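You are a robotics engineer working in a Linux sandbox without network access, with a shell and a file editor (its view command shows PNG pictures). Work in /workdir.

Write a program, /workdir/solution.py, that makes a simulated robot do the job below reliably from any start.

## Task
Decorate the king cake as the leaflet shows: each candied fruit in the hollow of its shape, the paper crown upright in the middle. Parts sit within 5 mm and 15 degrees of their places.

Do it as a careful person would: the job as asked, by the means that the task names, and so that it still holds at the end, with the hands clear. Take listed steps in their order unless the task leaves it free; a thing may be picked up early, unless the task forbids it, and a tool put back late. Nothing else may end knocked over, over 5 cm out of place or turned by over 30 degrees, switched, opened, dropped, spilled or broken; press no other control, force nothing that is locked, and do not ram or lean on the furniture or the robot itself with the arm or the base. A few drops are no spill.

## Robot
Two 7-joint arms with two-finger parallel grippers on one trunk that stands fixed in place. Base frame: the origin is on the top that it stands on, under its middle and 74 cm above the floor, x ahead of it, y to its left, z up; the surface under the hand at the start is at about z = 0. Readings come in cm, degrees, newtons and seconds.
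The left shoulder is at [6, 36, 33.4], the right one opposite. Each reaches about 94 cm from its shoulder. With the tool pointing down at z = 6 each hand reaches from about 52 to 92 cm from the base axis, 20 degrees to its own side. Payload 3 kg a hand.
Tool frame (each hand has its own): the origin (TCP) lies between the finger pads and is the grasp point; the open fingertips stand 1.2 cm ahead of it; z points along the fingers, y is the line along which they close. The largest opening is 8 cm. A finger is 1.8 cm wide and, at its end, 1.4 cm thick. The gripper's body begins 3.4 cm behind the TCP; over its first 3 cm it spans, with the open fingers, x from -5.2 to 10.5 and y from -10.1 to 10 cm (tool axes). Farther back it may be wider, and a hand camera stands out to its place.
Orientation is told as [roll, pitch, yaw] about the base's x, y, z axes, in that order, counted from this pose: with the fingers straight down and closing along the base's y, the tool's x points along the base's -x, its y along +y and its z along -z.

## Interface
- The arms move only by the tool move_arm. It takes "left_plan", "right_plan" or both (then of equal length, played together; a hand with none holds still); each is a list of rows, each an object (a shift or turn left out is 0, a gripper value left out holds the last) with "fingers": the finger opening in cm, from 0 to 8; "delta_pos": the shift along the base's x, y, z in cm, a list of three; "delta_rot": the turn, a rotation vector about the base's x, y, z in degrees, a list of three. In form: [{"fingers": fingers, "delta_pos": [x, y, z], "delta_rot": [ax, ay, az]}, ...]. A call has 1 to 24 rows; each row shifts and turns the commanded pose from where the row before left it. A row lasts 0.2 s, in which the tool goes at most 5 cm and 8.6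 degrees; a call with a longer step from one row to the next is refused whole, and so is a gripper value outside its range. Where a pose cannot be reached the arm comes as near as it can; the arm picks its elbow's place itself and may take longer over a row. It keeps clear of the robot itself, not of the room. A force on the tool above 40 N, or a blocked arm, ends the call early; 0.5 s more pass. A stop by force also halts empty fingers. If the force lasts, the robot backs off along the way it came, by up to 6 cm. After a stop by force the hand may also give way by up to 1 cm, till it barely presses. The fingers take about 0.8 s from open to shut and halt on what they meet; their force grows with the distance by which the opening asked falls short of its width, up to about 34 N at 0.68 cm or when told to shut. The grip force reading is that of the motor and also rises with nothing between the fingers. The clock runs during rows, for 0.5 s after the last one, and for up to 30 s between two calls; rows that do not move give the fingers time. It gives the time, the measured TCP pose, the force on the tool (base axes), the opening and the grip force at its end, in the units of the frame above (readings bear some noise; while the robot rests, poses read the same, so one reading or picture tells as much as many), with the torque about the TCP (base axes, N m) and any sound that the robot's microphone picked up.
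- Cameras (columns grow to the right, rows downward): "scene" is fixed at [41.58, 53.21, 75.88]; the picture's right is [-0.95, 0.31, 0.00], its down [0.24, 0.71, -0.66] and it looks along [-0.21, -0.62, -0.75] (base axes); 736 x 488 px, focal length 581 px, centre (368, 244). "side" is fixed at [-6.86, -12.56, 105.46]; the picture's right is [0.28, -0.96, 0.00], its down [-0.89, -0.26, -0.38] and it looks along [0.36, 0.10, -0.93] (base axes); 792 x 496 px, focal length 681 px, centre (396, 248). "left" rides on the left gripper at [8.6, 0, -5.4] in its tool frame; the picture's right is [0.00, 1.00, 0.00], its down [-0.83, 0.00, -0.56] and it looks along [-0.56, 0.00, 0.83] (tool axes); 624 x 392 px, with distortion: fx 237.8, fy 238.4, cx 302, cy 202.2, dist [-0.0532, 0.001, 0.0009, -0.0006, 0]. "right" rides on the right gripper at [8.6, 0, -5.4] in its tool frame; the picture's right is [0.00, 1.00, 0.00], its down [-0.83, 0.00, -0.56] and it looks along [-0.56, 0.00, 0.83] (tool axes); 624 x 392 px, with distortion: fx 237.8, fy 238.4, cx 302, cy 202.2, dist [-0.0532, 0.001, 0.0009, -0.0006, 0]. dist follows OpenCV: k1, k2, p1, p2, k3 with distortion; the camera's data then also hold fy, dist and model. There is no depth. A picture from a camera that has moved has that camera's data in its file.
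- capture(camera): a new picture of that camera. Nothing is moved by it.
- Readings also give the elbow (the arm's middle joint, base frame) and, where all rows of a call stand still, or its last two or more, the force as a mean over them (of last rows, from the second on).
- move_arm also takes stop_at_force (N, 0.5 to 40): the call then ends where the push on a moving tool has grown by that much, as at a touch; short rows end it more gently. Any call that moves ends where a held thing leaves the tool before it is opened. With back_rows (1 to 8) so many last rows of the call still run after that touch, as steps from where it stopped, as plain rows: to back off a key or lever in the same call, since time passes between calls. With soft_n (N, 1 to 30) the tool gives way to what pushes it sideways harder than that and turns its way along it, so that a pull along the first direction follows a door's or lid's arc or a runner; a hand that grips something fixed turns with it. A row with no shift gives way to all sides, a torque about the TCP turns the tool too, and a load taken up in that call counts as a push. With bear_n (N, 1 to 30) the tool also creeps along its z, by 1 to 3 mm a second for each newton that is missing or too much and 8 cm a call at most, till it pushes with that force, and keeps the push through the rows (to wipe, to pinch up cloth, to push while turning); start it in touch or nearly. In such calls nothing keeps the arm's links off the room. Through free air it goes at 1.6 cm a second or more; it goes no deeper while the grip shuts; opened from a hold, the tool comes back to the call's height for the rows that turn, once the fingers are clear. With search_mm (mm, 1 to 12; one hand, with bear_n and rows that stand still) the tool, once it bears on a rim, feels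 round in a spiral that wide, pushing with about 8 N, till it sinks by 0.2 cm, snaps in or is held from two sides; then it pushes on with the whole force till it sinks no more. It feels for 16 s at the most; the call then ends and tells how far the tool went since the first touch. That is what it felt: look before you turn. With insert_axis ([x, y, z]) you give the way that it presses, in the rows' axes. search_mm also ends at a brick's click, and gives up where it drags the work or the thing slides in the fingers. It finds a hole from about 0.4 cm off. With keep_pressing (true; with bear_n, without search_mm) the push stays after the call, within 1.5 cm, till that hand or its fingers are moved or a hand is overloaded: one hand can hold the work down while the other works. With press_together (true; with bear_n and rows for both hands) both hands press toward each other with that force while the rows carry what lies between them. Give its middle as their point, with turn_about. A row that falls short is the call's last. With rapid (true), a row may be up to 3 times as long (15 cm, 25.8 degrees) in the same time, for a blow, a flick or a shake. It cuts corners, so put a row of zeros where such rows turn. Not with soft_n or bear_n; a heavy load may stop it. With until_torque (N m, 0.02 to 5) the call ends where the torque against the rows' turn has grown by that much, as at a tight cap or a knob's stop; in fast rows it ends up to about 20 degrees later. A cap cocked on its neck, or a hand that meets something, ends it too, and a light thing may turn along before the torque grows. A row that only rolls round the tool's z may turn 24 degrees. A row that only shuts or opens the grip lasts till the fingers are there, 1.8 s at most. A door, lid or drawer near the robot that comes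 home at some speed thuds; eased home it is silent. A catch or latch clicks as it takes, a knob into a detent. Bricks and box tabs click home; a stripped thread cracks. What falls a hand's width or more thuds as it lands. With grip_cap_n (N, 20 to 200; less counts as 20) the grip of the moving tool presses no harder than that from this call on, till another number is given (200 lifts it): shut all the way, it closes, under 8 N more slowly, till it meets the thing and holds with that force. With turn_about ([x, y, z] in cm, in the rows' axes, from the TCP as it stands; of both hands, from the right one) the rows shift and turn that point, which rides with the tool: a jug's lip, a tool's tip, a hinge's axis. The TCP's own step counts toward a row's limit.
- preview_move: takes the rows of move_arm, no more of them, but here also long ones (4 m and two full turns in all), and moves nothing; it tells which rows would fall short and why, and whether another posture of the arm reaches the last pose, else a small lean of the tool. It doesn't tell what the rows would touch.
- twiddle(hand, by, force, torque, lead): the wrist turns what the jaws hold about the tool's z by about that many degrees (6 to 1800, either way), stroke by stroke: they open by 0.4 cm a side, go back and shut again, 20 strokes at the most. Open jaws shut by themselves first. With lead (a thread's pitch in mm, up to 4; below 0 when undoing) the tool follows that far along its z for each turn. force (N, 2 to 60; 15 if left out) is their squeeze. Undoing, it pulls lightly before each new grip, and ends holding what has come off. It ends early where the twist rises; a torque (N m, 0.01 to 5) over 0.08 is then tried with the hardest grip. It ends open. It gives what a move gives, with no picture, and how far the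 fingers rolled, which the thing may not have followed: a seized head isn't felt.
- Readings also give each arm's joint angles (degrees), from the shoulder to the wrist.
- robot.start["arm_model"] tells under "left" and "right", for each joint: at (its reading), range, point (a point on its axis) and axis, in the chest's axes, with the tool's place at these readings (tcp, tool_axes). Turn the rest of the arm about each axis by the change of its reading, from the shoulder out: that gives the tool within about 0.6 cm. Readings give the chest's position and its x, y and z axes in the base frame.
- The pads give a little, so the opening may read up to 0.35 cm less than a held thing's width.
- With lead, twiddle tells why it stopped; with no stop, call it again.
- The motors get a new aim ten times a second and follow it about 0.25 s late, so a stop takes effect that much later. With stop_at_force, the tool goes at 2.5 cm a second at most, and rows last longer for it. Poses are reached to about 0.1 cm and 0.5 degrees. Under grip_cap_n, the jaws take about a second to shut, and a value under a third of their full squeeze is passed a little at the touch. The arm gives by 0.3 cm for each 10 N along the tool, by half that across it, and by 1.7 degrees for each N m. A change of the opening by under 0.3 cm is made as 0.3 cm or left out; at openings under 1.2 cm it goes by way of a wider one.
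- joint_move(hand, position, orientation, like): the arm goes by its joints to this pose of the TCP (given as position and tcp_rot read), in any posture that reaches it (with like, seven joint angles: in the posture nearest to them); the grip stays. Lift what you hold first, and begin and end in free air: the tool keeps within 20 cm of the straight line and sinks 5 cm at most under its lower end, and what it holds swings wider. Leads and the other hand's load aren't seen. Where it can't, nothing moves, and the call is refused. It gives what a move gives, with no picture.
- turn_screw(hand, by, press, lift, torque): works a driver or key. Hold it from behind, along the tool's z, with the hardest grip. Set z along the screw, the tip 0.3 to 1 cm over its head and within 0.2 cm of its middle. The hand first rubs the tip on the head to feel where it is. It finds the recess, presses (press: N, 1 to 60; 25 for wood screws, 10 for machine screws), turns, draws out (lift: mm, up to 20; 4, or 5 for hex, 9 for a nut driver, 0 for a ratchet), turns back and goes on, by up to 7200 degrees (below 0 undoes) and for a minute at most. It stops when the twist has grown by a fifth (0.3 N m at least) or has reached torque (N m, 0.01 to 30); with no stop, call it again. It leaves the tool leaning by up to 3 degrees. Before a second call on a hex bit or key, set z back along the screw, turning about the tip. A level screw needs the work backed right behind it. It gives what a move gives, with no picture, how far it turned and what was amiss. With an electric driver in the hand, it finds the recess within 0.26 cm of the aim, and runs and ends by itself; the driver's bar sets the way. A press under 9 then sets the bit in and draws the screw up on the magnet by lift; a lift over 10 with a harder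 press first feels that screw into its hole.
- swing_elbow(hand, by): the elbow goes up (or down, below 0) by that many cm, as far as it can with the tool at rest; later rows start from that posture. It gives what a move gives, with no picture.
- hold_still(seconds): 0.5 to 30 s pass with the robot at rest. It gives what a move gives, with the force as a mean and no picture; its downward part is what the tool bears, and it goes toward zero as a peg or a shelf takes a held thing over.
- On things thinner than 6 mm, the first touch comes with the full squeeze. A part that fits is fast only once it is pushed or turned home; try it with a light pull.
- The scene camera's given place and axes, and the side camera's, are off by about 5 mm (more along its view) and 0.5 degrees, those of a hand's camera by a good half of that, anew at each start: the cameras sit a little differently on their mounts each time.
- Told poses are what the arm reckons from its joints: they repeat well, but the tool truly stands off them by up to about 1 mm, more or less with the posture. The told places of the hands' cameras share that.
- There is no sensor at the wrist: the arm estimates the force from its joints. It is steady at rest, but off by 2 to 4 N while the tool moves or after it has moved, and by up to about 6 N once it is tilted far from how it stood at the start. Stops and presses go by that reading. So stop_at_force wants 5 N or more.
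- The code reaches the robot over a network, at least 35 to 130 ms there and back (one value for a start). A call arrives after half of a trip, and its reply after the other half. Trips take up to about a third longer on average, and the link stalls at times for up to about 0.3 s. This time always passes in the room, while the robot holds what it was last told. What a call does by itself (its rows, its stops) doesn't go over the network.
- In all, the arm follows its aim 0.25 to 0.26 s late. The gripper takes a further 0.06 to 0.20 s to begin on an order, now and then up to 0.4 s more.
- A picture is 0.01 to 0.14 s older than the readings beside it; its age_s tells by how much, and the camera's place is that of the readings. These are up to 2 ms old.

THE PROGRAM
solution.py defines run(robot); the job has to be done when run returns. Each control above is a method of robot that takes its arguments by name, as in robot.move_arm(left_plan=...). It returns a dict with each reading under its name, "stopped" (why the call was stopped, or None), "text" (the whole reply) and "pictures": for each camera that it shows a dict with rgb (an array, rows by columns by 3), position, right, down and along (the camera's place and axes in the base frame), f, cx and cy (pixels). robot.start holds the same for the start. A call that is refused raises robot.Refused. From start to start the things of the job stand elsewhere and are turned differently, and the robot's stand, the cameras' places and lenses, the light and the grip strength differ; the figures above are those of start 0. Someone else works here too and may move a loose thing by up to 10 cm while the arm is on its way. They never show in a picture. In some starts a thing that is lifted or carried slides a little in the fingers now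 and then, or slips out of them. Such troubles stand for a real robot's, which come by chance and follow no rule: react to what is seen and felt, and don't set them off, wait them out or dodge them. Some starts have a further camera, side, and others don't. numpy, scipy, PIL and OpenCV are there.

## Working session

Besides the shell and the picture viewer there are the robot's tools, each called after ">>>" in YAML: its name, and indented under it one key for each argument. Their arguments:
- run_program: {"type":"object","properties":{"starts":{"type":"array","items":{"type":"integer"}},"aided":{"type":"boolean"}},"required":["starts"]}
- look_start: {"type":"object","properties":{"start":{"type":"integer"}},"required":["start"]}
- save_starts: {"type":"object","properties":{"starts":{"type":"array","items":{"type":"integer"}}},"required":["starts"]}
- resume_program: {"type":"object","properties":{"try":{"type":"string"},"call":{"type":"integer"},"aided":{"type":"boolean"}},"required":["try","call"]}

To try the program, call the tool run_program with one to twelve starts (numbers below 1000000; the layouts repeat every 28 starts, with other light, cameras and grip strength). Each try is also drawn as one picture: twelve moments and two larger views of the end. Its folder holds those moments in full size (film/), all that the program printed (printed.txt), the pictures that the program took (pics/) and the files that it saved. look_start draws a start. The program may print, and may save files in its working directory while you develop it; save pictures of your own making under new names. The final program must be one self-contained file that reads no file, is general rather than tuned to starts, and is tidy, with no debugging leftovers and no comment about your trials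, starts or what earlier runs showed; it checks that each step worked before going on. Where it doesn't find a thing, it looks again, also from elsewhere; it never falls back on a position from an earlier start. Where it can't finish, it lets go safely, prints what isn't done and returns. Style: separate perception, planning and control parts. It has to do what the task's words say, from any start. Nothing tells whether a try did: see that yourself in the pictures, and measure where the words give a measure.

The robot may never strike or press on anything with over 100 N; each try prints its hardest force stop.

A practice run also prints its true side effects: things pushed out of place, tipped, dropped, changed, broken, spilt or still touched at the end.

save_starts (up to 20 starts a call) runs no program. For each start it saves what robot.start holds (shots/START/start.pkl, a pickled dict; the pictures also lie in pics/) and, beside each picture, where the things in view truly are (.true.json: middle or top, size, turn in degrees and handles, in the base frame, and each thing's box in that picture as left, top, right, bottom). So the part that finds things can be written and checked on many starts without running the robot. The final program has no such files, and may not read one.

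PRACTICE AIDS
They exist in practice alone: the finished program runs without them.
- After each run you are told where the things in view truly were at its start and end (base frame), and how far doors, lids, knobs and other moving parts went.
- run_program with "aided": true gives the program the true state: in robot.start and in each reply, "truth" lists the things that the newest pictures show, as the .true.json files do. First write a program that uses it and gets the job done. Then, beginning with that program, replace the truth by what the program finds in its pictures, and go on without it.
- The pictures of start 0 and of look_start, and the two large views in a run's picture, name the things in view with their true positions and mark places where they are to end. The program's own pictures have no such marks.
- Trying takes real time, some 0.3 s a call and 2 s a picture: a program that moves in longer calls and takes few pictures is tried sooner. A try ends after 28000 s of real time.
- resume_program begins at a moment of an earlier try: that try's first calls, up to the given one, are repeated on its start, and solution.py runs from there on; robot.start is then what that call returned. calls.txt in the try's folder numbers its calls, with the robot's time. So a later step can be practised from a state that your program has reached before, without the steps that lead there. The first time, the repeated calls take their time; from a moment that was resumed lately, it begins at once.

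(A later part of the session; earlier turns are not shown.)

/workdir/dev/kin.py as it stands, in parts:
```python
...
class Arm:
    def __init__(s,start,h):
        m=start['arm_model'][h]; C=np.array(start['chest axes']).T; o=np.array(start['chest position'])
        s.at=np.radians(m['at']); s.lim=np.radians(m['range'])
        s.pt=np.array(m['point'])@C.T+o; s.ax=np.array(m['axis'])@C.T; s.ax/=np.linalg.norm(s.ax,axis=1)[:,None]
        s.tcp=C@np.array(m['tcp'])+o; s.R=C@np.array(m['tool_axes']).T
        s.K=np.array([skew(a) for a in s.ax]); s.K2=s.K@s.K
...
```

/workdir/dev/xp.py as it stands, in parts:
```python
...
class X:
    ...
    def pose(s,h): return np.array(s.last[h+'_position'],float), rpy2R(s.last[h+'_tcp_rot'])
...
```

```bash
cd /workdir; mkdir -p src; cat > src/a_common.py <<'E'
"""Decorate the king cake: twelve candied fruits into their hollows, then the paper crown.

Parts: the things of the job, perception, planning, control, and the job that joins them.
Lengths are in cm, forces in N, angles in radians unless a name says degrees.
"""
import itertools
from dataclasses import dataclass, field, replace

import cv2
import numpy as np
from scipy import ndimage
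from scipy.optimize import least_squares
from scipy.spatial.transform import Rotation

# ======================================================================================
# The things of the job
# ======================================================================================

HANDS = ("left", "right")
UP = np.array([0.0, 0.0, 1.0])
TOOL_DOWN = np.diag([-1.0, 1.0, -1.0])
FINGERTIP = 1.2           # how far the fingertips stand ahead of the TCP
FINGER_HALF_WIDTH = 0.9


def turn_z(angle):
    return Rotation.from_euler("z", angle).as_matrix()


def turn_y(angle):
    return Rotation.from_euler("y", angle).as_matrix()


def heading(angle):
    """The level unit vectors at the given angles."""
    angle = np.asarray(angle, float)
    return np.stack([np.cos(angle), np.sin(angle), np.zeros_like(angle)], -1)


def wrap(angle, period=2 * np.pi):
    return (angle + period / 2) % period - period / 2


def oval_layers(length, width, layers):
    """Points on a stack of ellipses, each given as (height, share of the full size)."""
    circle = heading(np.linspace(0, 2 * np.pi, 32, endpoint=False))
    return np.vstack([circle * [length / 2 * share, width / 2 * share, 0] + z * UP
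                      for z, share in layers])


def bevelled_bar(length, width, height, bevel):
    half = np.array([length, width, height]) / 2
    corners = np.array(list(itertools.product((-1, 1), repeat=3)))
    faces = [corners * (half - bevel * (1 - axis)) for axis in np.eye(3)]
    return np.vstack(faces) + height / 2 * UP


def crown_points(radius, band, height, spikes):
    angles = np.linspace(0, 2 * np.pi, spikes, endpoint=False)
    return np.vstack([oval_layers(2 * radius, 2 * radius, [(0, 1), (band, 1)]),
                      heading(angles) * radius + height * UP])


@dataclass(frozen=True, eq=False)
class Kind:
    """A kind of part. Its frame lies in the middle of its foot, x along its length."""
    name: str
    length: float
    width: float
    height: float
    grip_level: float      # height of the fingertips over its foot while it is held
    outline: np.ndarray    # points whose hull is its shape
    hollow: tuple = ()     # length, width and squareness of its hollow in the cake

    @property
    def is_round(self):
        return self.length == self.width


ORANGE = Kind("orange", 3.7, 2.0, 1.5, 0.4,
              oval_layers(3.7, 2.0, [(0, 0.7), (0.4, 1), (0.9, 0.95), (1.5, 0.55)]), (4.5, 2.55, 2.5))
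STRIP = Kind("pumpkin strip", 3.7, 1.4, 1.4, 0.5,
             bevelled_bar(3.7, 1.4, 1.4, 0.2), (4.4, 2.0, 6.0))
FIG = Kind("fig", 2.8, 2.8, 2.8, 0.45,
           oval_layers(2.8, 2.8, [(0, 0.6), (0.4, 0.9), (0.9, 1), (1.4, 0.85), (2.8, 0.1)]), (3.35, 3.35, 2.0))
CHERRY = Kind("cherry", 2.2, 2.2, 1.9, 0.45,
              oval_layers(2.2, 2.2, [(0, 0.5), (0.4, 0.87), (0.9, 1), (1.45, 0.85), (1.9, 0.35)]), (2.75, 2.75, 2.0))
CROWN = Kind("paper crown", 5.6, 5.6, 4.0, 2.7, crown_points(2.8, 2.7, 4.0, 8))

LEAFLET_STEPS = (ORANGE, STRIP, FIG, CHERRY, CROWN)
HOLLOW_KINDS = (STRIP, FIG, ORANGE, CHERRY) * 3     # anticlockwise, evenly spaced
HOLLOW_RING = 8.4
HOLLOW_FLOOR = 4.8
CAKE_TOP = 5.6
CAKE_HALF_WIDTH = 4.1
PLATE_RADIUS = 13.6
PLATE_TOP = 0.3
DISH_SIZE = (21.0, 16.0)
DISH_FLOOR = 0.4
DISH_RIM = 1.2
LEAFLET_WIDTH = 42.0
LEAFLET_HEIGHT = 26.5
LEAFLET_LEAN = np.radians(26.5)
LEAFLET_DEPTH = 19.5


@dataclass(eq=False)
class Part:
    """A fruit or the crown, or a place where one is to go."""
    kind: Kind
    foot: np.ndarray
    rot: np.ndarray

    @property
    def yaw(self):
        return np.arctan2(self.rot[1, 0], self.rot[0, 0])

    @property
    def middle(self):
        return self.foot + self.rot[:, 2] * self.kind.height / 2

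    def points(self):
        return self.foot + self.kind.outline @ self.rot.T


@dataclass(eq=False)
class Flat:
    """The level pose of something that stands on the table."""
    xy: np.ndarray
    yaw: float

    def to_base(self, local):
        return np.asarray(local, float) @ turn_z(self.yaw).T + np.append(self.xy, 0)

    def to_local(self, points):
        return (np.asarray(points, float) - np.append(self.xy, 0)) @ turn_z(self.yaw)


def cake_seats(cake):
    """The twelve places of the fruits and, last, that of the crown."""
    angles = np.arange(len(HOLLOW_KINDS)) * 2 * np.pi / len(HOLLOW_KINDS)
    seats = [Part(kind, cake.to_base(heading(a) * HOLLOW_RING + HOLLOW_FLOOR * UP), turn_z(cake.yaw + a))
             for kind, a in zip(HOLLOW_KINDS, angles)]
    return seats + [Part(CROWN, cake.to_base(PLATE_TOP * UP), turn_z(cake.yaw))]


@dataclass
class Scene:
    """What is known of the table and of all that stands on it."""
    cake: Flat = None
    dishes: list = field(default_factory=list)
    parts: list = field(default_factory=list)
    leaflet: Flat = None                          # the middle of its front edge; x leads behind it
    far_edge: float = np.inf                      # x of the wall ahead
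    right_edge: float = -np.inf                   # y of the wall on the right
    clutter: list = field(default_factory=list)   # (Flat, length, width, height) of other things
E
cat > src/c_planning.py <<'E'


# ======================================================================================
# Planning
# ======================================================================================

HOVER = 10.6            # TCP height from which things are approached and at which they are carried
LEAN_DEGREES = (0, 10, -10, 20, -20, 30, -30, 42, -42)
JOINT_MARGIN = np.radians(2.5)
TURN_LEVER = 20.0       # cm of shift that weigh as much as one radian of turn


def turns_between(rot_from, rot_to):
    """Rotation vectors that lead from one orientation to another."""
    return Rotation.from_matrix(rot_to @ np.swapaxes(rot_from, -1, -2)).as_rotvec()


class Arm:
    """Kinematics and bulk of one arm. All methods take many postures at once."""

    def __init__(self, start, hand):
        model = start["arm_model"][hand]
        axes, origin = np.array(start["chest axes"]).T, np.array(start["chest position"])
        self.zero = np.radians(model["at"])
        self.low, self.high = np.radians(model["range"]).T
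        self.points = np.array(model["point"]) @ axes.T + origin
        self.axes = np.array(model["axis"]) @ axes.T
        self.axes /= np.linalg.norm(self.axes, axis=1, keepdims=True)
        self.tcp = axes @ np.array(model["tcp"]) + origin
        self.tool = axes @ np.array(model["tool_axes"]).T
        self.cross = np.array([np.cross(np.eye(3), axis) for axis in self.axes])
        self.shoulder = self.points[1]
        self.sense = np.sign(self.axes[0, 2])

    def frames(self, q):
        """Joint points, joint axes, TCP and tool orientation."""
        change = (np.atleast_2d(q) - self.zero)[:, :, None, None]
        turns = np.eye(3) + np.sin(change) * self.cross + (1 - np.cos(change)) * (self.cross @ self.cross)
        rot, shift = np.tile(np.eye(3), (len(change), 1, 1)), 0.0
        points, axes = [], []
        for joint, point in enumerate(self.points):
            points.append(rot @ point + shift)
            axes.append(rot @ self.axes[joint])
            rot = rot @ turns[:, joint]
            shift = points[-1] - rot @ point
        return np.stack(points, 1), np.stack(axes, 1), rot @ self.tcp + shift, rot @ self.tool

    def solve(self, q, position, rot, rounds=25):
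        """Postures near q that reach the poses by the least joint motion, and which of them do."""
        q = np.atleast_2d(q).copy()
        position = np.broadcast_to(position, (len(q), 3))
        rot = np.broadcast_to(rot, (len(q), 3, 3))
        low, high = self.low + JOINT_MARGIN, self.high - JOINT_MARGIN
        busy = np.arange(len(q))
        for _ in range(rounds):
            points, axes, tcp, tool = self.frames(q[busy])
            error = np.hstack([position[busy] - tcp, TURN_LEVER * turns_between(tool, rot[busy])])
            off = np.linalg.norm(error, axis=1) > 0.03
            busy, points, axes, tcp, error = busy[off], points[off], axes[off], tcp[off], error[off]
            if not len(busy):
                break
            effect = np.concatenate([np.cross(axes, tcp[:, None] - points), TURN_LEVER * axes], 2)
            step = self._least_step(effect, error)
            stuck = ((q[busy] <= low) & (step < 0)) | ((q[busy] >= high) & (step > 0))
            step = self._least_step(effect * ~stuck[:, :, None], error)
            step *= np.minimum(1, 0.5 / np.abs(step).max(1, keepdims=True).clip(1e-9))
            q[busy] = np.clip(q[busy] + step, low, high)
        reached = np.ones(len(q), bool)
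        reached[busy] = False
        return q, reached

    @staticmethod
    def _least_step(effect, error):
        normal = effect.transpose(0, 2, 1) @ effect + 0.5 * np.eye(6)
        return (effect @ np.linalg.solve(normal, error[:, :, None]))[:, :, 0]

    def seeds(self, position, rot):
        """Rough elbow-up postures for each pose, with the elbow swung by different amounts."""
        offset = position - 15 * rot[:, :, 2] - self.shoulder
        bearing = np.arctan2(offset[:, 1], offset[:, 0])
        stretch = np.hypot(offset[:, 0], offset[:, 1])
        seeds = []
        for swing in np.radians([0, 35, -35, 75, -75]):
            q = np.zeros((len(position), 7))
            q[:, 0], q[:, 2] = self.sense * bearing - swing, swing
            q[:, 1] = np.radians(np.interp(stretch, [25, 45, 80], [-35, -5, 60]))
            q[:, 3] = np.radians(np.interp(stretch, [25, 55, 80], [165, 130, 50]))
            q[:, 5] = np.pi - q[:, 1] - q[:, 3]
            _, axes, _, tool = self.frames(q)
            roll = np.arctan2(np.sum(np.cross(tool[:, :, 1], rot[:, :, 1]) * axes[:, 6], 1),
                              np.sum(tool[:, :, 1] * rot[:, :, 1], 1))
            middle = (self.low[6] + self.high[6]) / 2
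            q[:, 6] = middle + wrap(roll - middle)
            seeds.append(np.clip(q, self.low + JOINT_MARGIN, self.high - JOINT_MARGIN))
        return np.stack(seeds, 1)

    def strain(self, q):
        """A cost that grows near the joints' ends and with a twisted upper arm or forearm."""
        room = np.degrees(np.minimum(q - self.low, self.high - q))
        return (np.clip(1 - room / 14, 0, None) ** 2).sum(1) * 3 + 0.4 * q[:, 2] ** 2 + 0.3 * q[:, 4] ** 2

    def balls(self, q):
        """Centres and radii of balls that cover the moving links, and the tool's pose."""
        points, axes, tcp, tool = self.frames(q)
        shoulder, upper, elbow, wrist = points[:, 1], points[:, 2], points[:, 3], points[:, 5]
        along = axes[:, 4] * np.sign(np.sum(axes[:, 4] * (wrist - elbow), 1, keepdims=True))
        fore, side, back = wrist - 38.4 * along, axes[:, 5], -tool[:, :, 2]
        balls = [(shoulder + 7 * axes[:, 1], 6.2), (shoulder - 7 * axes[:, 1], 6.2),
                 (0.55 * shoulder + 0.45 * upper, 6.5), (0.25 * shoulder + 0.75 * upper, 6.5),
                 (elbow + 5.5 * axes[:, 3], 6.2), (elbow - 5.5 * axes[:, 3], 6.2), (elbow, 6.5),
                 (fore + 7 * along, 6.5), (fore + 14 * along, 6.2), (fore + 20 * along + 3 * side, 5.5),
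                 (fore + 26 * along + 8 * side, 4.0), (fore + 32 * along + 8.5 * side, 4.5),
                 (wrist + 7.5 * side, 5.6), (wrist, 5.4),
                 (tcp + 25 * back, 5.0), (tcp + 19.5 * back, 5.0), (tcp + 14 * back, 4.7),
                 (tcp + 13 * back - 6 * tool[:, :, 0], 2.8)]
        return np.stack([b[0] for b in balls], 1), np.array([b[1] for b in balls]), tcp, tool


UPPER_BALLS = 7    # the first balls of an arm: shoulder, upper arm and elbow


def hand_points(opening):
    """Points on the fingers, the gripper's body and its camera, in the tool frame."""
    inner = opening / 2
    fingers = [(x, sign * (inner + y), z)
               for z, thick in ((FINGERTIP, 1.4), (0.0, 1.7), (-1.6, 2.1))
               for y in (0, thick) for x in (-FINGER_HALF_WIDTH, 0, FINGER_HALF_WIDTH) for sign in (-1, 1)]
    underside = [(x, y, -3.4) for x in (-1.9, 0, 1.9) for y in np.linspace(-10.1, 10.1, 13)]
    flanks = [(x, y, z) for x, z in ((-3.2, -5.5), (3.0, -5.5), (-3.4, -9.5), (3.2, -9.5))
              for y in np.linspace(-10.1, 10.1, 5)]
    camera = [(x, y, z) for x, z in ((6.8, -6.2), (8.6, -4.8), (10.5, -3.6), (12.0, -5.8), (8.5, -8.5))
              for y in (-2.3, 0, 2.3)]
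    return np.array(fingers + underside + flanks + camera)


@dataclass
class Solid:
    """A box with rounded edges; with ring > 0, that box swept round its z axis."""
    centre: np.ndarray
    half: np.ndarray
    rounding: float = 0.0
    rot: np.ndarray = field(default_factory=lambda: np.eye(3))
    ring: float = 0.0
    roomy: float = 1.0      # a gap this wide counts as ample

    def distance(self, points):
        local = (points - self.centre) @ self.rot
        if self.ring:
            local[..., 0] = np.hypot(local[..., 0], local[..., 1]) - self.ring
            local[..., 1] = 0
        over = np.abs(local) - self.half
        outside = np.maximum(over, 0)
        deepest = np.maximum(np.maximum(over[..., 0], over[..., 1]), over[..., 2])
        return np.sqrt(np.einsum("...i,...i", outside, outside)) + np.minimum(deepest, 0) - self.rounding


def gaps(solids, points, radii=0.0):
    """For each set of balls, its least gap to the solids, in units of an ample gap (3 at most)."""
    middle = points.mean(1)
    spread = (np.linalg.norm(points - middle[:, None], axis=2) + radii).max(1)
    least = np.full(len(points), 3.0)
    for solid in solids:
        near = solid.distance(middle) - spread < 3 * solid.roomy
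        if near.any():
            gap = (solid.distance(points[near]) - radii).min(1) / solid.roomy
            least[near] = np.minimum(least[near], gap)
    return least


def post(start, end, radius, roomy):
    start, end = np.array(start, float), np.array(end, float)
    rot = Rotation.align_vectors([end - start], [UP])[0].as_matrix()
    return Solid((start + end) / 2, UP * np.linalg.norm(end - start) / 2, radius, rot, roomy=roomy)


def block(flat, centre, half, rounding, roomy):
    return Solid(flat.to_base(centre), np.array(half, float), rounding, turn_z(flat.yaw), roomy=roomy)


def part_solid(part):
    kind = part.kind
    if kind.is_round:
        return Solid(part.middle, np.array([kind.width / 4, 0, kind.height / 2]) - [0.4, 0, 0.4], 0.55,
                     part.rot, ring=kind.width / 4, roomy=0.6)
    half = np.array([kind.length, kind.width, kind.height]) / 2
    return Solid(part.middle, half - 0.3, 0.45, part.rot, roomy=0.6)


def room_solids(scene):
    """The walls, the leaflet, other things and the robot's middle post, each with a safety gap."""
    wide = 500.0
    solids = [Solid(np.array([-28 - wide, 0, 0]), np.full(3, wide), roomy=3),
              Solid(np.array([0, 0, 10.5]), np.array([8.0, 2.7, 2.7]), 0.8, roomy=2),
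              Solid(np.array([0, 0, 4.0]), np.array([2.5, 0, 4.0]), 0.8, ring=2.5, roomy=2),
              post((0, 0, 12), (-22, 0, 90), 4.0, 2)]
    if np.isfinite(scene.far_edge):
        solids.append(Solid(np.array([scene.far_edge + wide, 0, 0]), np.full(3, wide), 1.0, roomy=3))
    if np.isfinite(scene.right_edge):
        solids.append(Solid(np.array([0, scene.right_edge - wide, 0]), np.full(3, wide), 1.0, roomy=3))
    if scene.leaflet:
        slope = LEAFLET_HEIGHT / np.cos(LEAFLET_LEAN)
        lean = turn_y(LEAFLET_LEAN)
        solids.append(Solid(scene.leaflet.to_base(lean @ [1.5, 0, slope / 2]),
                            np.array([1.5, LEAFLET_WIDTH / 2, slope / 2]), 1.2,
                            turn_z(scene.leaflet.yaw) @ lean, roomy=2))
        solids.append(block(scene.leaflet, (LEAFLET_DEPTH - 5, 0, 9), (5, LEAFLET_WIDTH / 2, 9), 1.2, 2))
    solids += [block(flat, (0, 0, height / 2), (length / 2, width / 2, height / 2), 1.0, 2)
               for flat, length, width, height in scene.clutter]
    return solids


def table_solids(scene):
    """The table, the dishes and the cake: things that the fingers work close to."""
    solids = [Solid(np.array([0, 0, -500.0]), np.full(3, 500.0), 0.1, roomy=0.15)]
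    long, short = DISH_SIZE[0] / 2, DISH_SIZE[1] / 2
    for dish in scene.dishes:
        solids.append(block(dish, (0, 0, 0), (long, short, DISH_FLOOR), 0.1, 0.15))
        for side in (-1, 1):
            solids.append(block(dish, (side * (long - 0.5), 0, 0), (0.4, short, DISH_RIM - 0.1), 0.25, 0.4))
            solids.append(block(dish, (0, side * (short - 0.5), 0), (long, 0.4, DISH_RIM - 0.1), 0.25, 0.4))
    if scene.cake:
        centre, rounding = np.append(scene.cake.xy, 0), 2.75
        solids.append(Solid(centre, np.array([CAKE_HALF_WIDTH + 0.05, 0, CAKE_TOP + 0.1]) - [rounding, 0, rounding],
                            rounding, ring=HOLLOW_RING, roomy=0.3))
        solids.append(Solid(centre, np.array([PLATE_RADIUS / 2, 0, PLATE_TOP]), 0.1,
                            ring=PLATE_RADIUS / 2, roomy=0.15))
    return solids


def base_solids(arm):
    x, y, top = arm.shoulder
    return [post((x, y, 0), (x, y, 7), 8.6, 1.5), post((x, y, 10), (x, y, top), 7.0, 1.5),
            Solid(np.array([x - 7, y, 3]), np.array([8.5, 9.0, 4.0]), 1.0, roomy=1.5)]


@dataclass(frozen=True)
class Hold:
    """How a hand holds a part: across it or by its ends, the tool leaning about the closing line."""
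    hand: str
    lean_degrees: float
    by_ends: bool = False

    def span(self, kind):
        return kind.length if self.by_ends else kind.width

    def cost(self):
        return (abs(self.lean_degrees) / 14) ** 1.5 + 5.0 * self.by_ends

    def tool_in_part(self, kind):
        """The TCP and the tool's orientation in the part's frame."""
        lean = np.radians(self.lean_degrees)
        rot = turn_y(lean) @ TOOL_DOWN
        level = kind.grip_level - 0.25 * abs(np.sin(lean))
        low_corner = rot @ [-FINGER_HALF_WIDTH * np.sign(lean), 0, FINGERTIP]
        tcp = np.array([-(rot @ [-1.1 * np.sin(lean), 0, FINGERTIP])[0] * 1.0, 0, level - low_corner[2]])
        about = turn_z(np.pi / 2 * self.by_ends)
        return about @ tcp, about @ rot


@dataclass
class Reach:
    """A pose of the tool at a part or a place, and the posture in which it hovers over it."""
    hold: Hold
    position: np.ndarray
    rot: np.ndarray
    posture: np.ndarray
    cost: float


def approach_opening(span):
    return min(span + 1.3, 8.0)


def release_opening(kind, span):
    return span + (0.3 if kind is CROWN else 0.6)


class Planner:
    """Finds holds, postures and routes that keep clear of everything in the scene."""

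    def __init__(self, start, scene):
        self.scene = scene
        self.arms = {hand: Arm(start, hand) for hand in HANDS}

    # ---- clearance -------------------------------------------------------------------

    def surroundings(self, without=None):
        parts = [part_solid(part) for part in self.scene.parts if part is not without]
        bases = [solid for arm in self.arms.values() for solid in base_solids(arm)]
        return room_solids(self.scene) + table_solids(self.scene) + parts + bases

    def arm_solids(self, hand, posture):
        centres, radii, tcp, tool = self.arms[hand].balls(posture)
        solids = [Solid(centre, np.zeros(3), radius + 2.0, roomy=2) for centre, radius in zip(centres[0], radii)]
        return solids + [Solid(tcp[0] + tool[0] @ [4, 0, -4.5], np.array([7.5, 10, 5.5]), 3.0, tool[0], roomy=2)]

    @staticmethod
    def hand_gaps(solids, position, rot, points):
        return gaps(solids, position[:, None] + points @ rot.transpose(0, 2, 1))

    def arm_gaps(self, hand, q, other, points=None, without=None):
        """Least gap of the links, and of the given tool points, with the other arm at rest."""
        centres, radii, tcp, tool = self.arms[hand].balls(q)
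        rival = self.arm_solids(other_hand(hand), other) if other is not None else []
        solids = self.surroundings(without) + rival
        least = np.minimum(gaps(room_solids(self.scene) + rival, centres[:, :UPPER_BALLS], radii[:UPPER_BALLS]),
                           gaps(solids, centres[:, UPPER_BALLS:], radii[UPPER_BALLS:]))
        return least if points is None else np.minimum(least, self.hand_gaps(solids, tcp, tool, points))

    # ---- postures --------------------------------------------------------------------

    def postures(self, hand, position, rot, other, rise=None):
        """The best posture and its cost for each pose; with rise, that at so much over the pose."""
        arm = self.arms[hand]
        seeds = arm.seeds(position, rot)
        owner = np.repeat(np.arange(len(position)), seeds.shape[1])
        q, fine = arm.solve(seeds.reshape(-1, 7), position[owner], rot[owner])
        q, owner = q[fine], owner[fine]
        cost = np.zeros(len(q))
        for share in (0.0,) if rise is None else (0.0, 0.5, 1.0):
            if share and len(q):
                q, fine = arm.solve(q, position[owner] + share * rise[owner, None] * UP, rot[owner], 8)
                q, owner, cost = q[fine], owner[fine], cost[fine]
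            if len(q):
                cost = np.maximum(cost, arm.strain(q) + gap_cost(self.arm_gaps(hand, q, other)))
        best, best_cost = np.zeros((len(position), 7)), np.full(len(position), np.inf)
        for index in np.argsort(-cost):
            best[owner[index]], best_cost[owner[index]] = q[index], cost[index]
        return best, best_cost

    def reaches(self, target, holds, other, placing, without=None):
        """All clear ways for one hand to take the target, or to set a part down on it, cheapest first."""
        kind, solids = target.kind, self.surroundings(without or target)
        spins = np.arange(0, 360, 22.5 if kind.is_round else 180)
        if kind is CROWN and not placing:
            spins = spins[::2]
        found = []
        for by_ends in (False, True):
            options = [(hold, spin) for hold in holds if hold.by_ends == by_ends for spin in spins]
            if not options:
                continue
            frames = target.rot @ turn_z(np.radians([spin for _, spin in options]))
            local = [hold.tool_in_part(kind) for hold, _ in options]
            position = target.foot + np.einsum("nij,nj->ni", frames, [tcp for tcp, _ in local])
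            rot = frames @ np.array([tool for _, tool in local])
            span = options[0][0].span(kind)
            points = hand_points(release_opening(kind, span) if placing else approach_opening(span))
            if placing:
                position, cost = self.lowest_clear(solids, position, rot, points, kind)
            else:
                cost = gap_cost(self.hand_gaps(solids, position, rot, points))
            rise = np.maximum(hover_level(kind) - position[:, 2], 3.5)
            for share in (0.5, 1.0):
                raised = position + share * rise[:, None] * UP
                cost = np.maximum(cost, gap_cost(self.hand_gaps(solids, raised, rot, points)))
            clear = np.flatnonzero(np.isfinite(cost))
            if len(clear):
                q, strain = self.postures(holds[0].hand, position[clear], rot[clear], other, rise[clear])
                found += [Reach(options[i][0], position[i], rot[i], posture, cost[i] + extra)
                          for i, posture, extra in zip(clear, q, strain) if np.isfinite(extra)]
        return sorted(found, key=lambda reach: reach.cost)

    def lowest_clear(self, solids, position, rot, points, kind):
        """Raises each pose till the fingers clear the cake; the part falls the rest of the way."""
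        position, cost = position + 0.05 * UP, np.full(len(position), np.inf)
        for fall in np.arange(0.05, 1.3 if kind is CROWN else 1.0, 0.05):
            stuck = np.flatnonzero(np.isinf(cost))
            if not len(stuck):
                break
            clear = self.hand_gaps(solids, position[stuck], rot[stuck], points) > 0.2
            cost[stuck[clear]] = 3 * fall ** 2
            position[stuck[~clear], 2] += 0.05
        return position, cost

    # ---- routes ----------------------------------------------------------------------

    def route(self, hand, start, goal, other, points):
        """Postures to pass, the goal last, so that straight joint moves keep clear; None if there are none."""
        arm = self.arms[hand]
        ends = np.array([start, goal])
        needed = min(1.0, self.arm_gaps(hand, ends, other, points).min() - 0.1)
        _, _, tcp, tool = arm.frames(ends)

        def is_clear(stops):
            legs = list(zip([start] + stops, stops))
            q = np.vstack([np.linspace(a, b, int(np.abs(b - a).max() / 0.04) + 3) for a, b in legs])
            return all(self.runs_straight(arm, a, b) for a, b in legs) and \
                self.arm_gaps(hand, q, other, points).min() >= needed

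        def detours():
            yield []
            _, _, mid_tcp, mid_tool = arm.frames(ends.mean(0))
            outward = heading(np.arctan2(*(mid_tcp[0] - arm.shoulder)[1::-1]))
            for lift, out in itertools.product((0, 3, 7, 14, 24), (0, -6, 6, -14, 14)):
                q, fine = arm.solve(ends.mean(0), mid_tcp + lift * UP + out * outward, mid_tool)
                if fine[0] and (lift or out):
                    yield [q[0]]
            for lift in (5, 12, 22):
                q, fine = arm.solve(ends, tcp + lift * UP, tool)
                if fine.all():
                    yield from ([q[0]], [q[1]], [q[0], q[1]], [q[0], q.mean(0), q[1]])
            chance = np.random.default_rng(0)
            for _ in range(150):
                via = np.linspace(start, goal, 4)[1:3] + chance.normal(0, 0.3, 7) + chance.normal(0, 0.15, (2, 7))
                yield list(np.clip(via, arm.low + 2 * JOINT_MARGIN, arm.high - 2 * JOINT_MARGIN))

        return next((stops + [goal] for stops in detours() if is_clear(stops + [goal])), None)

    @staticmethod
    def runs_straight(arm, start, goal):
        """Whether the TCP stays near the straight line and does not sag, as a joint move demands."""
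        tcp = arm.frames(np.linspace(start, goal, 12))[2]
        line = np.linspace(tcp[0], tcp[-1], 12)
        return np.linalg.norm(tcp - line, axis=1).max() < 15 and tcp[:, 2].min() > tcp[[0, -1], 2].min() - 3

    def resting_posture(self, hand):
        """A raised posture on the hand's own side, out of the other arm's way."""
        arm, side = self.arms[hand], 1 if hand == "left" else -1
        options = list(itertools.product(np.radians(np.arange(-10, 91, 10)), (36, 44), (0, 0.5, -0.5)))
        position = np.array([arm.shoulder * [1, 1, 0] + heading(side * a) * r + 32 * UP for a, r, _ in options])
        rot = turn_z([side * a + roll * np.pi for a, _, roll in options]) @ TOOL_DOWN
        q, cost = self.postures(hand, position, rot, None)
        cost += gap_cost(self.hand_gaps(self.surroundings(), position, rot, hand_points(8.0)) - 0.5)
        away = side * (position[:, 1] - self.scene.cake.xy[1])
        return q[np.argmin(cost - 0.15 * np.minimum(away, 52))]


def other_hand(hand):
    return HANDS[1 - HANDS.index(hand)]


def hover_level(kind):
    return HOVER + (2.2 if kind is CROWN else 0.0)


def gap_cost(gap):
    return np.where(gap > 0, 3 * np.clip(1 - gap / 1.5, 0, None) ** 2, np.inf)
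E
cat > dev/truth.py <<'E'
import pickle, json, glob
CAKE={3:(33.7,2),4:(33.7,2),6:(33.7,7),8:(33.7,2),10:(33.7,2),11:(33.7,-38),13:(33.7,-18),14:(33.7,2),15:(33.7,2),19:(28.7,7),21:(33.7,-48),23:(28.7,-3),26:(33.7,2),27:(33.7,2)}
def things(s):
    th={}
    for f in glob.glob(f'/workdir/shots/{s}/pics/*.true.json'):
        for t in json.load(open(f))['things']: th[(t['name'],tuple(t['centre']))]=t
    return list(th.values())
def start(s): return pickle.load(open(f'/workdir/shots/{s}/start.pkl','rb'))
def true_scene(S,th,cake=None):
    np=S.np; K={'candied orange':S.ORANGE,'candied cherry':S.CHERRY,'candied fig':S.FIG,'candied pumpkin strip':S.STRIP,'paper crown':S.CROWN}
    sc=S.Scene()
    for t in th:
        c=np.array(t['centre'],float); y=np.radians(t['yaw'])
        if t['name'] in K: sc.parts.append(S.Part(K[t['name']],np.array([c[0],c[1],t['foot_top_z'][0]]),S.turn_z(y)))
        if t['name']=='king cake': sc.cake=S.Flat(c[:2],y+np.pi/2)
        if t['name']=='fruit dish': sc.dishes.append(S.Flat(c[:2],y+np.pi/2))
    if sc.cake is None: sc.cake=S.Flat(np.array(cake,float),0.)
    for t in th:
        c=np.array(t['centre'],float); y=np.radians(t['yaw'])+np.pi/2
        if t['name']=='leaflet' and abs(c[1]-sc.cake.xy[1])<20: sc.leaflet=S.Flat(c[:2]-9.65*S.heading(y)[:2],y)
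    if sc.leaflet is None: sc.leaflet=S.Flat(sc.cake.xy+[18,2],0.)
    sc.far_edge=sc.cake.xy[0]+39; sc.right_edge=sc.cake.xy[1]-60
    sc.clutter=[(S.Flat(sc.cake.xy+[-2,58],0.),18,13,9),(S.Flat(sc.cake.xy+[23,76],0.),20,42,27)]
    return sc
E
cat > dev/lib.py <<'E'
import types,glob,sys
def load(files=None):
    S=types.ModuleType('S'); sys.modules['S']=S
    for f in sorted(glob.glob('/workdir/src/*.py')):
        exec(compile(open(f).read(),f,'exec'),S.__dict__)
    return S
E
cat > dev/feas.py <<'E'
import sys,time,itertools; sys.path.insert(0,'dev')
import lib,truth,numpy as np
S=lib.load(); np.set_printoptions(precision=1,suppress=True,linewidth=200)
for s in map(int,sys.argv[1:]):
    t0=time.time(); sc=truth.true_scene(S,truth.things(s),truth.CAKE.get(s)); P=S.Planner(truth.start(s),sc)
    rest={h:P.resting_posture(h) for h in S.HANDS}; seats=S.cake_seats(sc.cake); out=[]
    def table(t,placing):
        d={}
        for h in S.HANDS:
            holds=[S.Hold(h,l,e) for l in S.LEAN_DEGREES for e in ((False,) if t.kind.is_round else (False,True))]
            for r in P.reaches(t,holds,rest[S.other_hand(h)],placing): d.setdefault(r.hold,r)
        return d
    for k in S.LEAFLET_STEPS:
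        ps=[p for p in sc.parts if p.kind is k]; ss=[p for p in seats if p.kind is k]
        A=[table(p,False) for p in ps]; B=[table(p,True) for p in ss]
        def pair(a,b): return min([(h.cost()+a[h].cost+b[h].cost,h) for h in a if h in b] or [(99,None)],key=lambda x:x[0])
        perm=min(itertools.permutations(range(len(ss))),key=lambda pm:sum(pair(A[i],B[j])[0] for i,j in enumerate(pm)))
        for i,j in enumerate(perm):
            c,h=pair(A[i],B[j])
            if h:
                rt=P.route(h.hand,A[i][h].posture,B[j][h].posture,rest[S.other_hand(h.hand)],S.hand_points(k.width))
                out.append(f"{h.hand[0]}{h.lean_degrees:+d}{'E' if h.by_ends else ''}:{c:.0f}"+('' if rt and len(rt)==1 else '/%s'%(len(rt) if rt else 'X')))
            else: out.append(f'NONE({len(A[i])},{len(B[j])})')
            ps[i].foot=ss[j].foot; ps[i].rot=ss[j].rot
        out.append('|')
    print(s,' '.join(out),'%.0fs'%(time.time()-t0),flush=True)
E
export OMP_NUM_THREADS=1 OPENBLAS_NUM_THREADS=1; (python3 dev/feas.py 0 3 5 9 19 & python3 dev/feas.py 21 23 11 20 1; wait)
```

```text
0 r+0:1 r+20:4 l+0:1 | r+0:1 l+10:3 r+0:1 | l-10:2 r+0:1 l+10:3 | l+20:3/2 r+0:1 r+0:1 | r+30:12/2 | 7s
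21 r+30:6 r+0:2 r+10:3 | l+0:1/3 r+0:1 r+10:3 | r+10:2 l+20:3/3 r+0:1 | r+0:1 r-20:4/2 l+0:1 | r-10:5 | 8s
3 NONE(0,32) l+10:2 r+0:2 | r+0:1 l+0:1 r+0:1 | l+0:1 r-10:3 l+0:1 | l+0:1 r-20:3/2 r-20:3/2 | l+10:5 | 7s
23 r+30:6/2 r+20:5 r+0:1 | r+0:1 l+0:1 r-10:2/2 | r+10:2 r-20:5 l+10:2 | l+10:2 r+0:1 r-10:2 | l+0:5/2 | 6s
5 r+42:7 l+0:1 r+0:1 | r+0:1 l-10:2 l+0:1 | l+0:1 r-10:2 l+0:1 | l-10:2 r+0:1 r+10:2 | r+0:4 | 7s
11 l+10:2/3 r+0:3 l+0:1 | l+0:1 r+30:7 r+0:1 | r+0:2 l+10:2 r+10:3 | r+10:2 l+0:1 l-10:2/2 | r+20:5/2 | 8s
9 l+0:1 r+0:2 l+10:2 | l+0:1 r+20:7 r+0:1 | r+0:1 l-10:2 r-10:3 | r+0:1 l-10:2/2 l+0:1 | r+20:6 | 7s
20 l+0:1 r-10:3 l+10:2 | l+0:1 r+20:7 r+0:1 | r+10:3 l-10:2 r+0:1 | r+0:2 l+0:1 l-10:2/3 | r+20:5 | 7s
1 r-10:2 l+10:4 r+0:1 | r+0:1 l-10:2 r-20:3 | l-10:2 r+0:1 l+0:1 | l-10:3 r+0:1 r+0:1 | r+0:4 | 7s
19 l+30:5 l+0:1 r+0:2 | r+0:1/3 l+0:1 l+10:2 | l+0:1 r-20:4/3 l+0:1 | l+0:1 l+0:2 r+10:2/3 | l+42:11 | 9s
```

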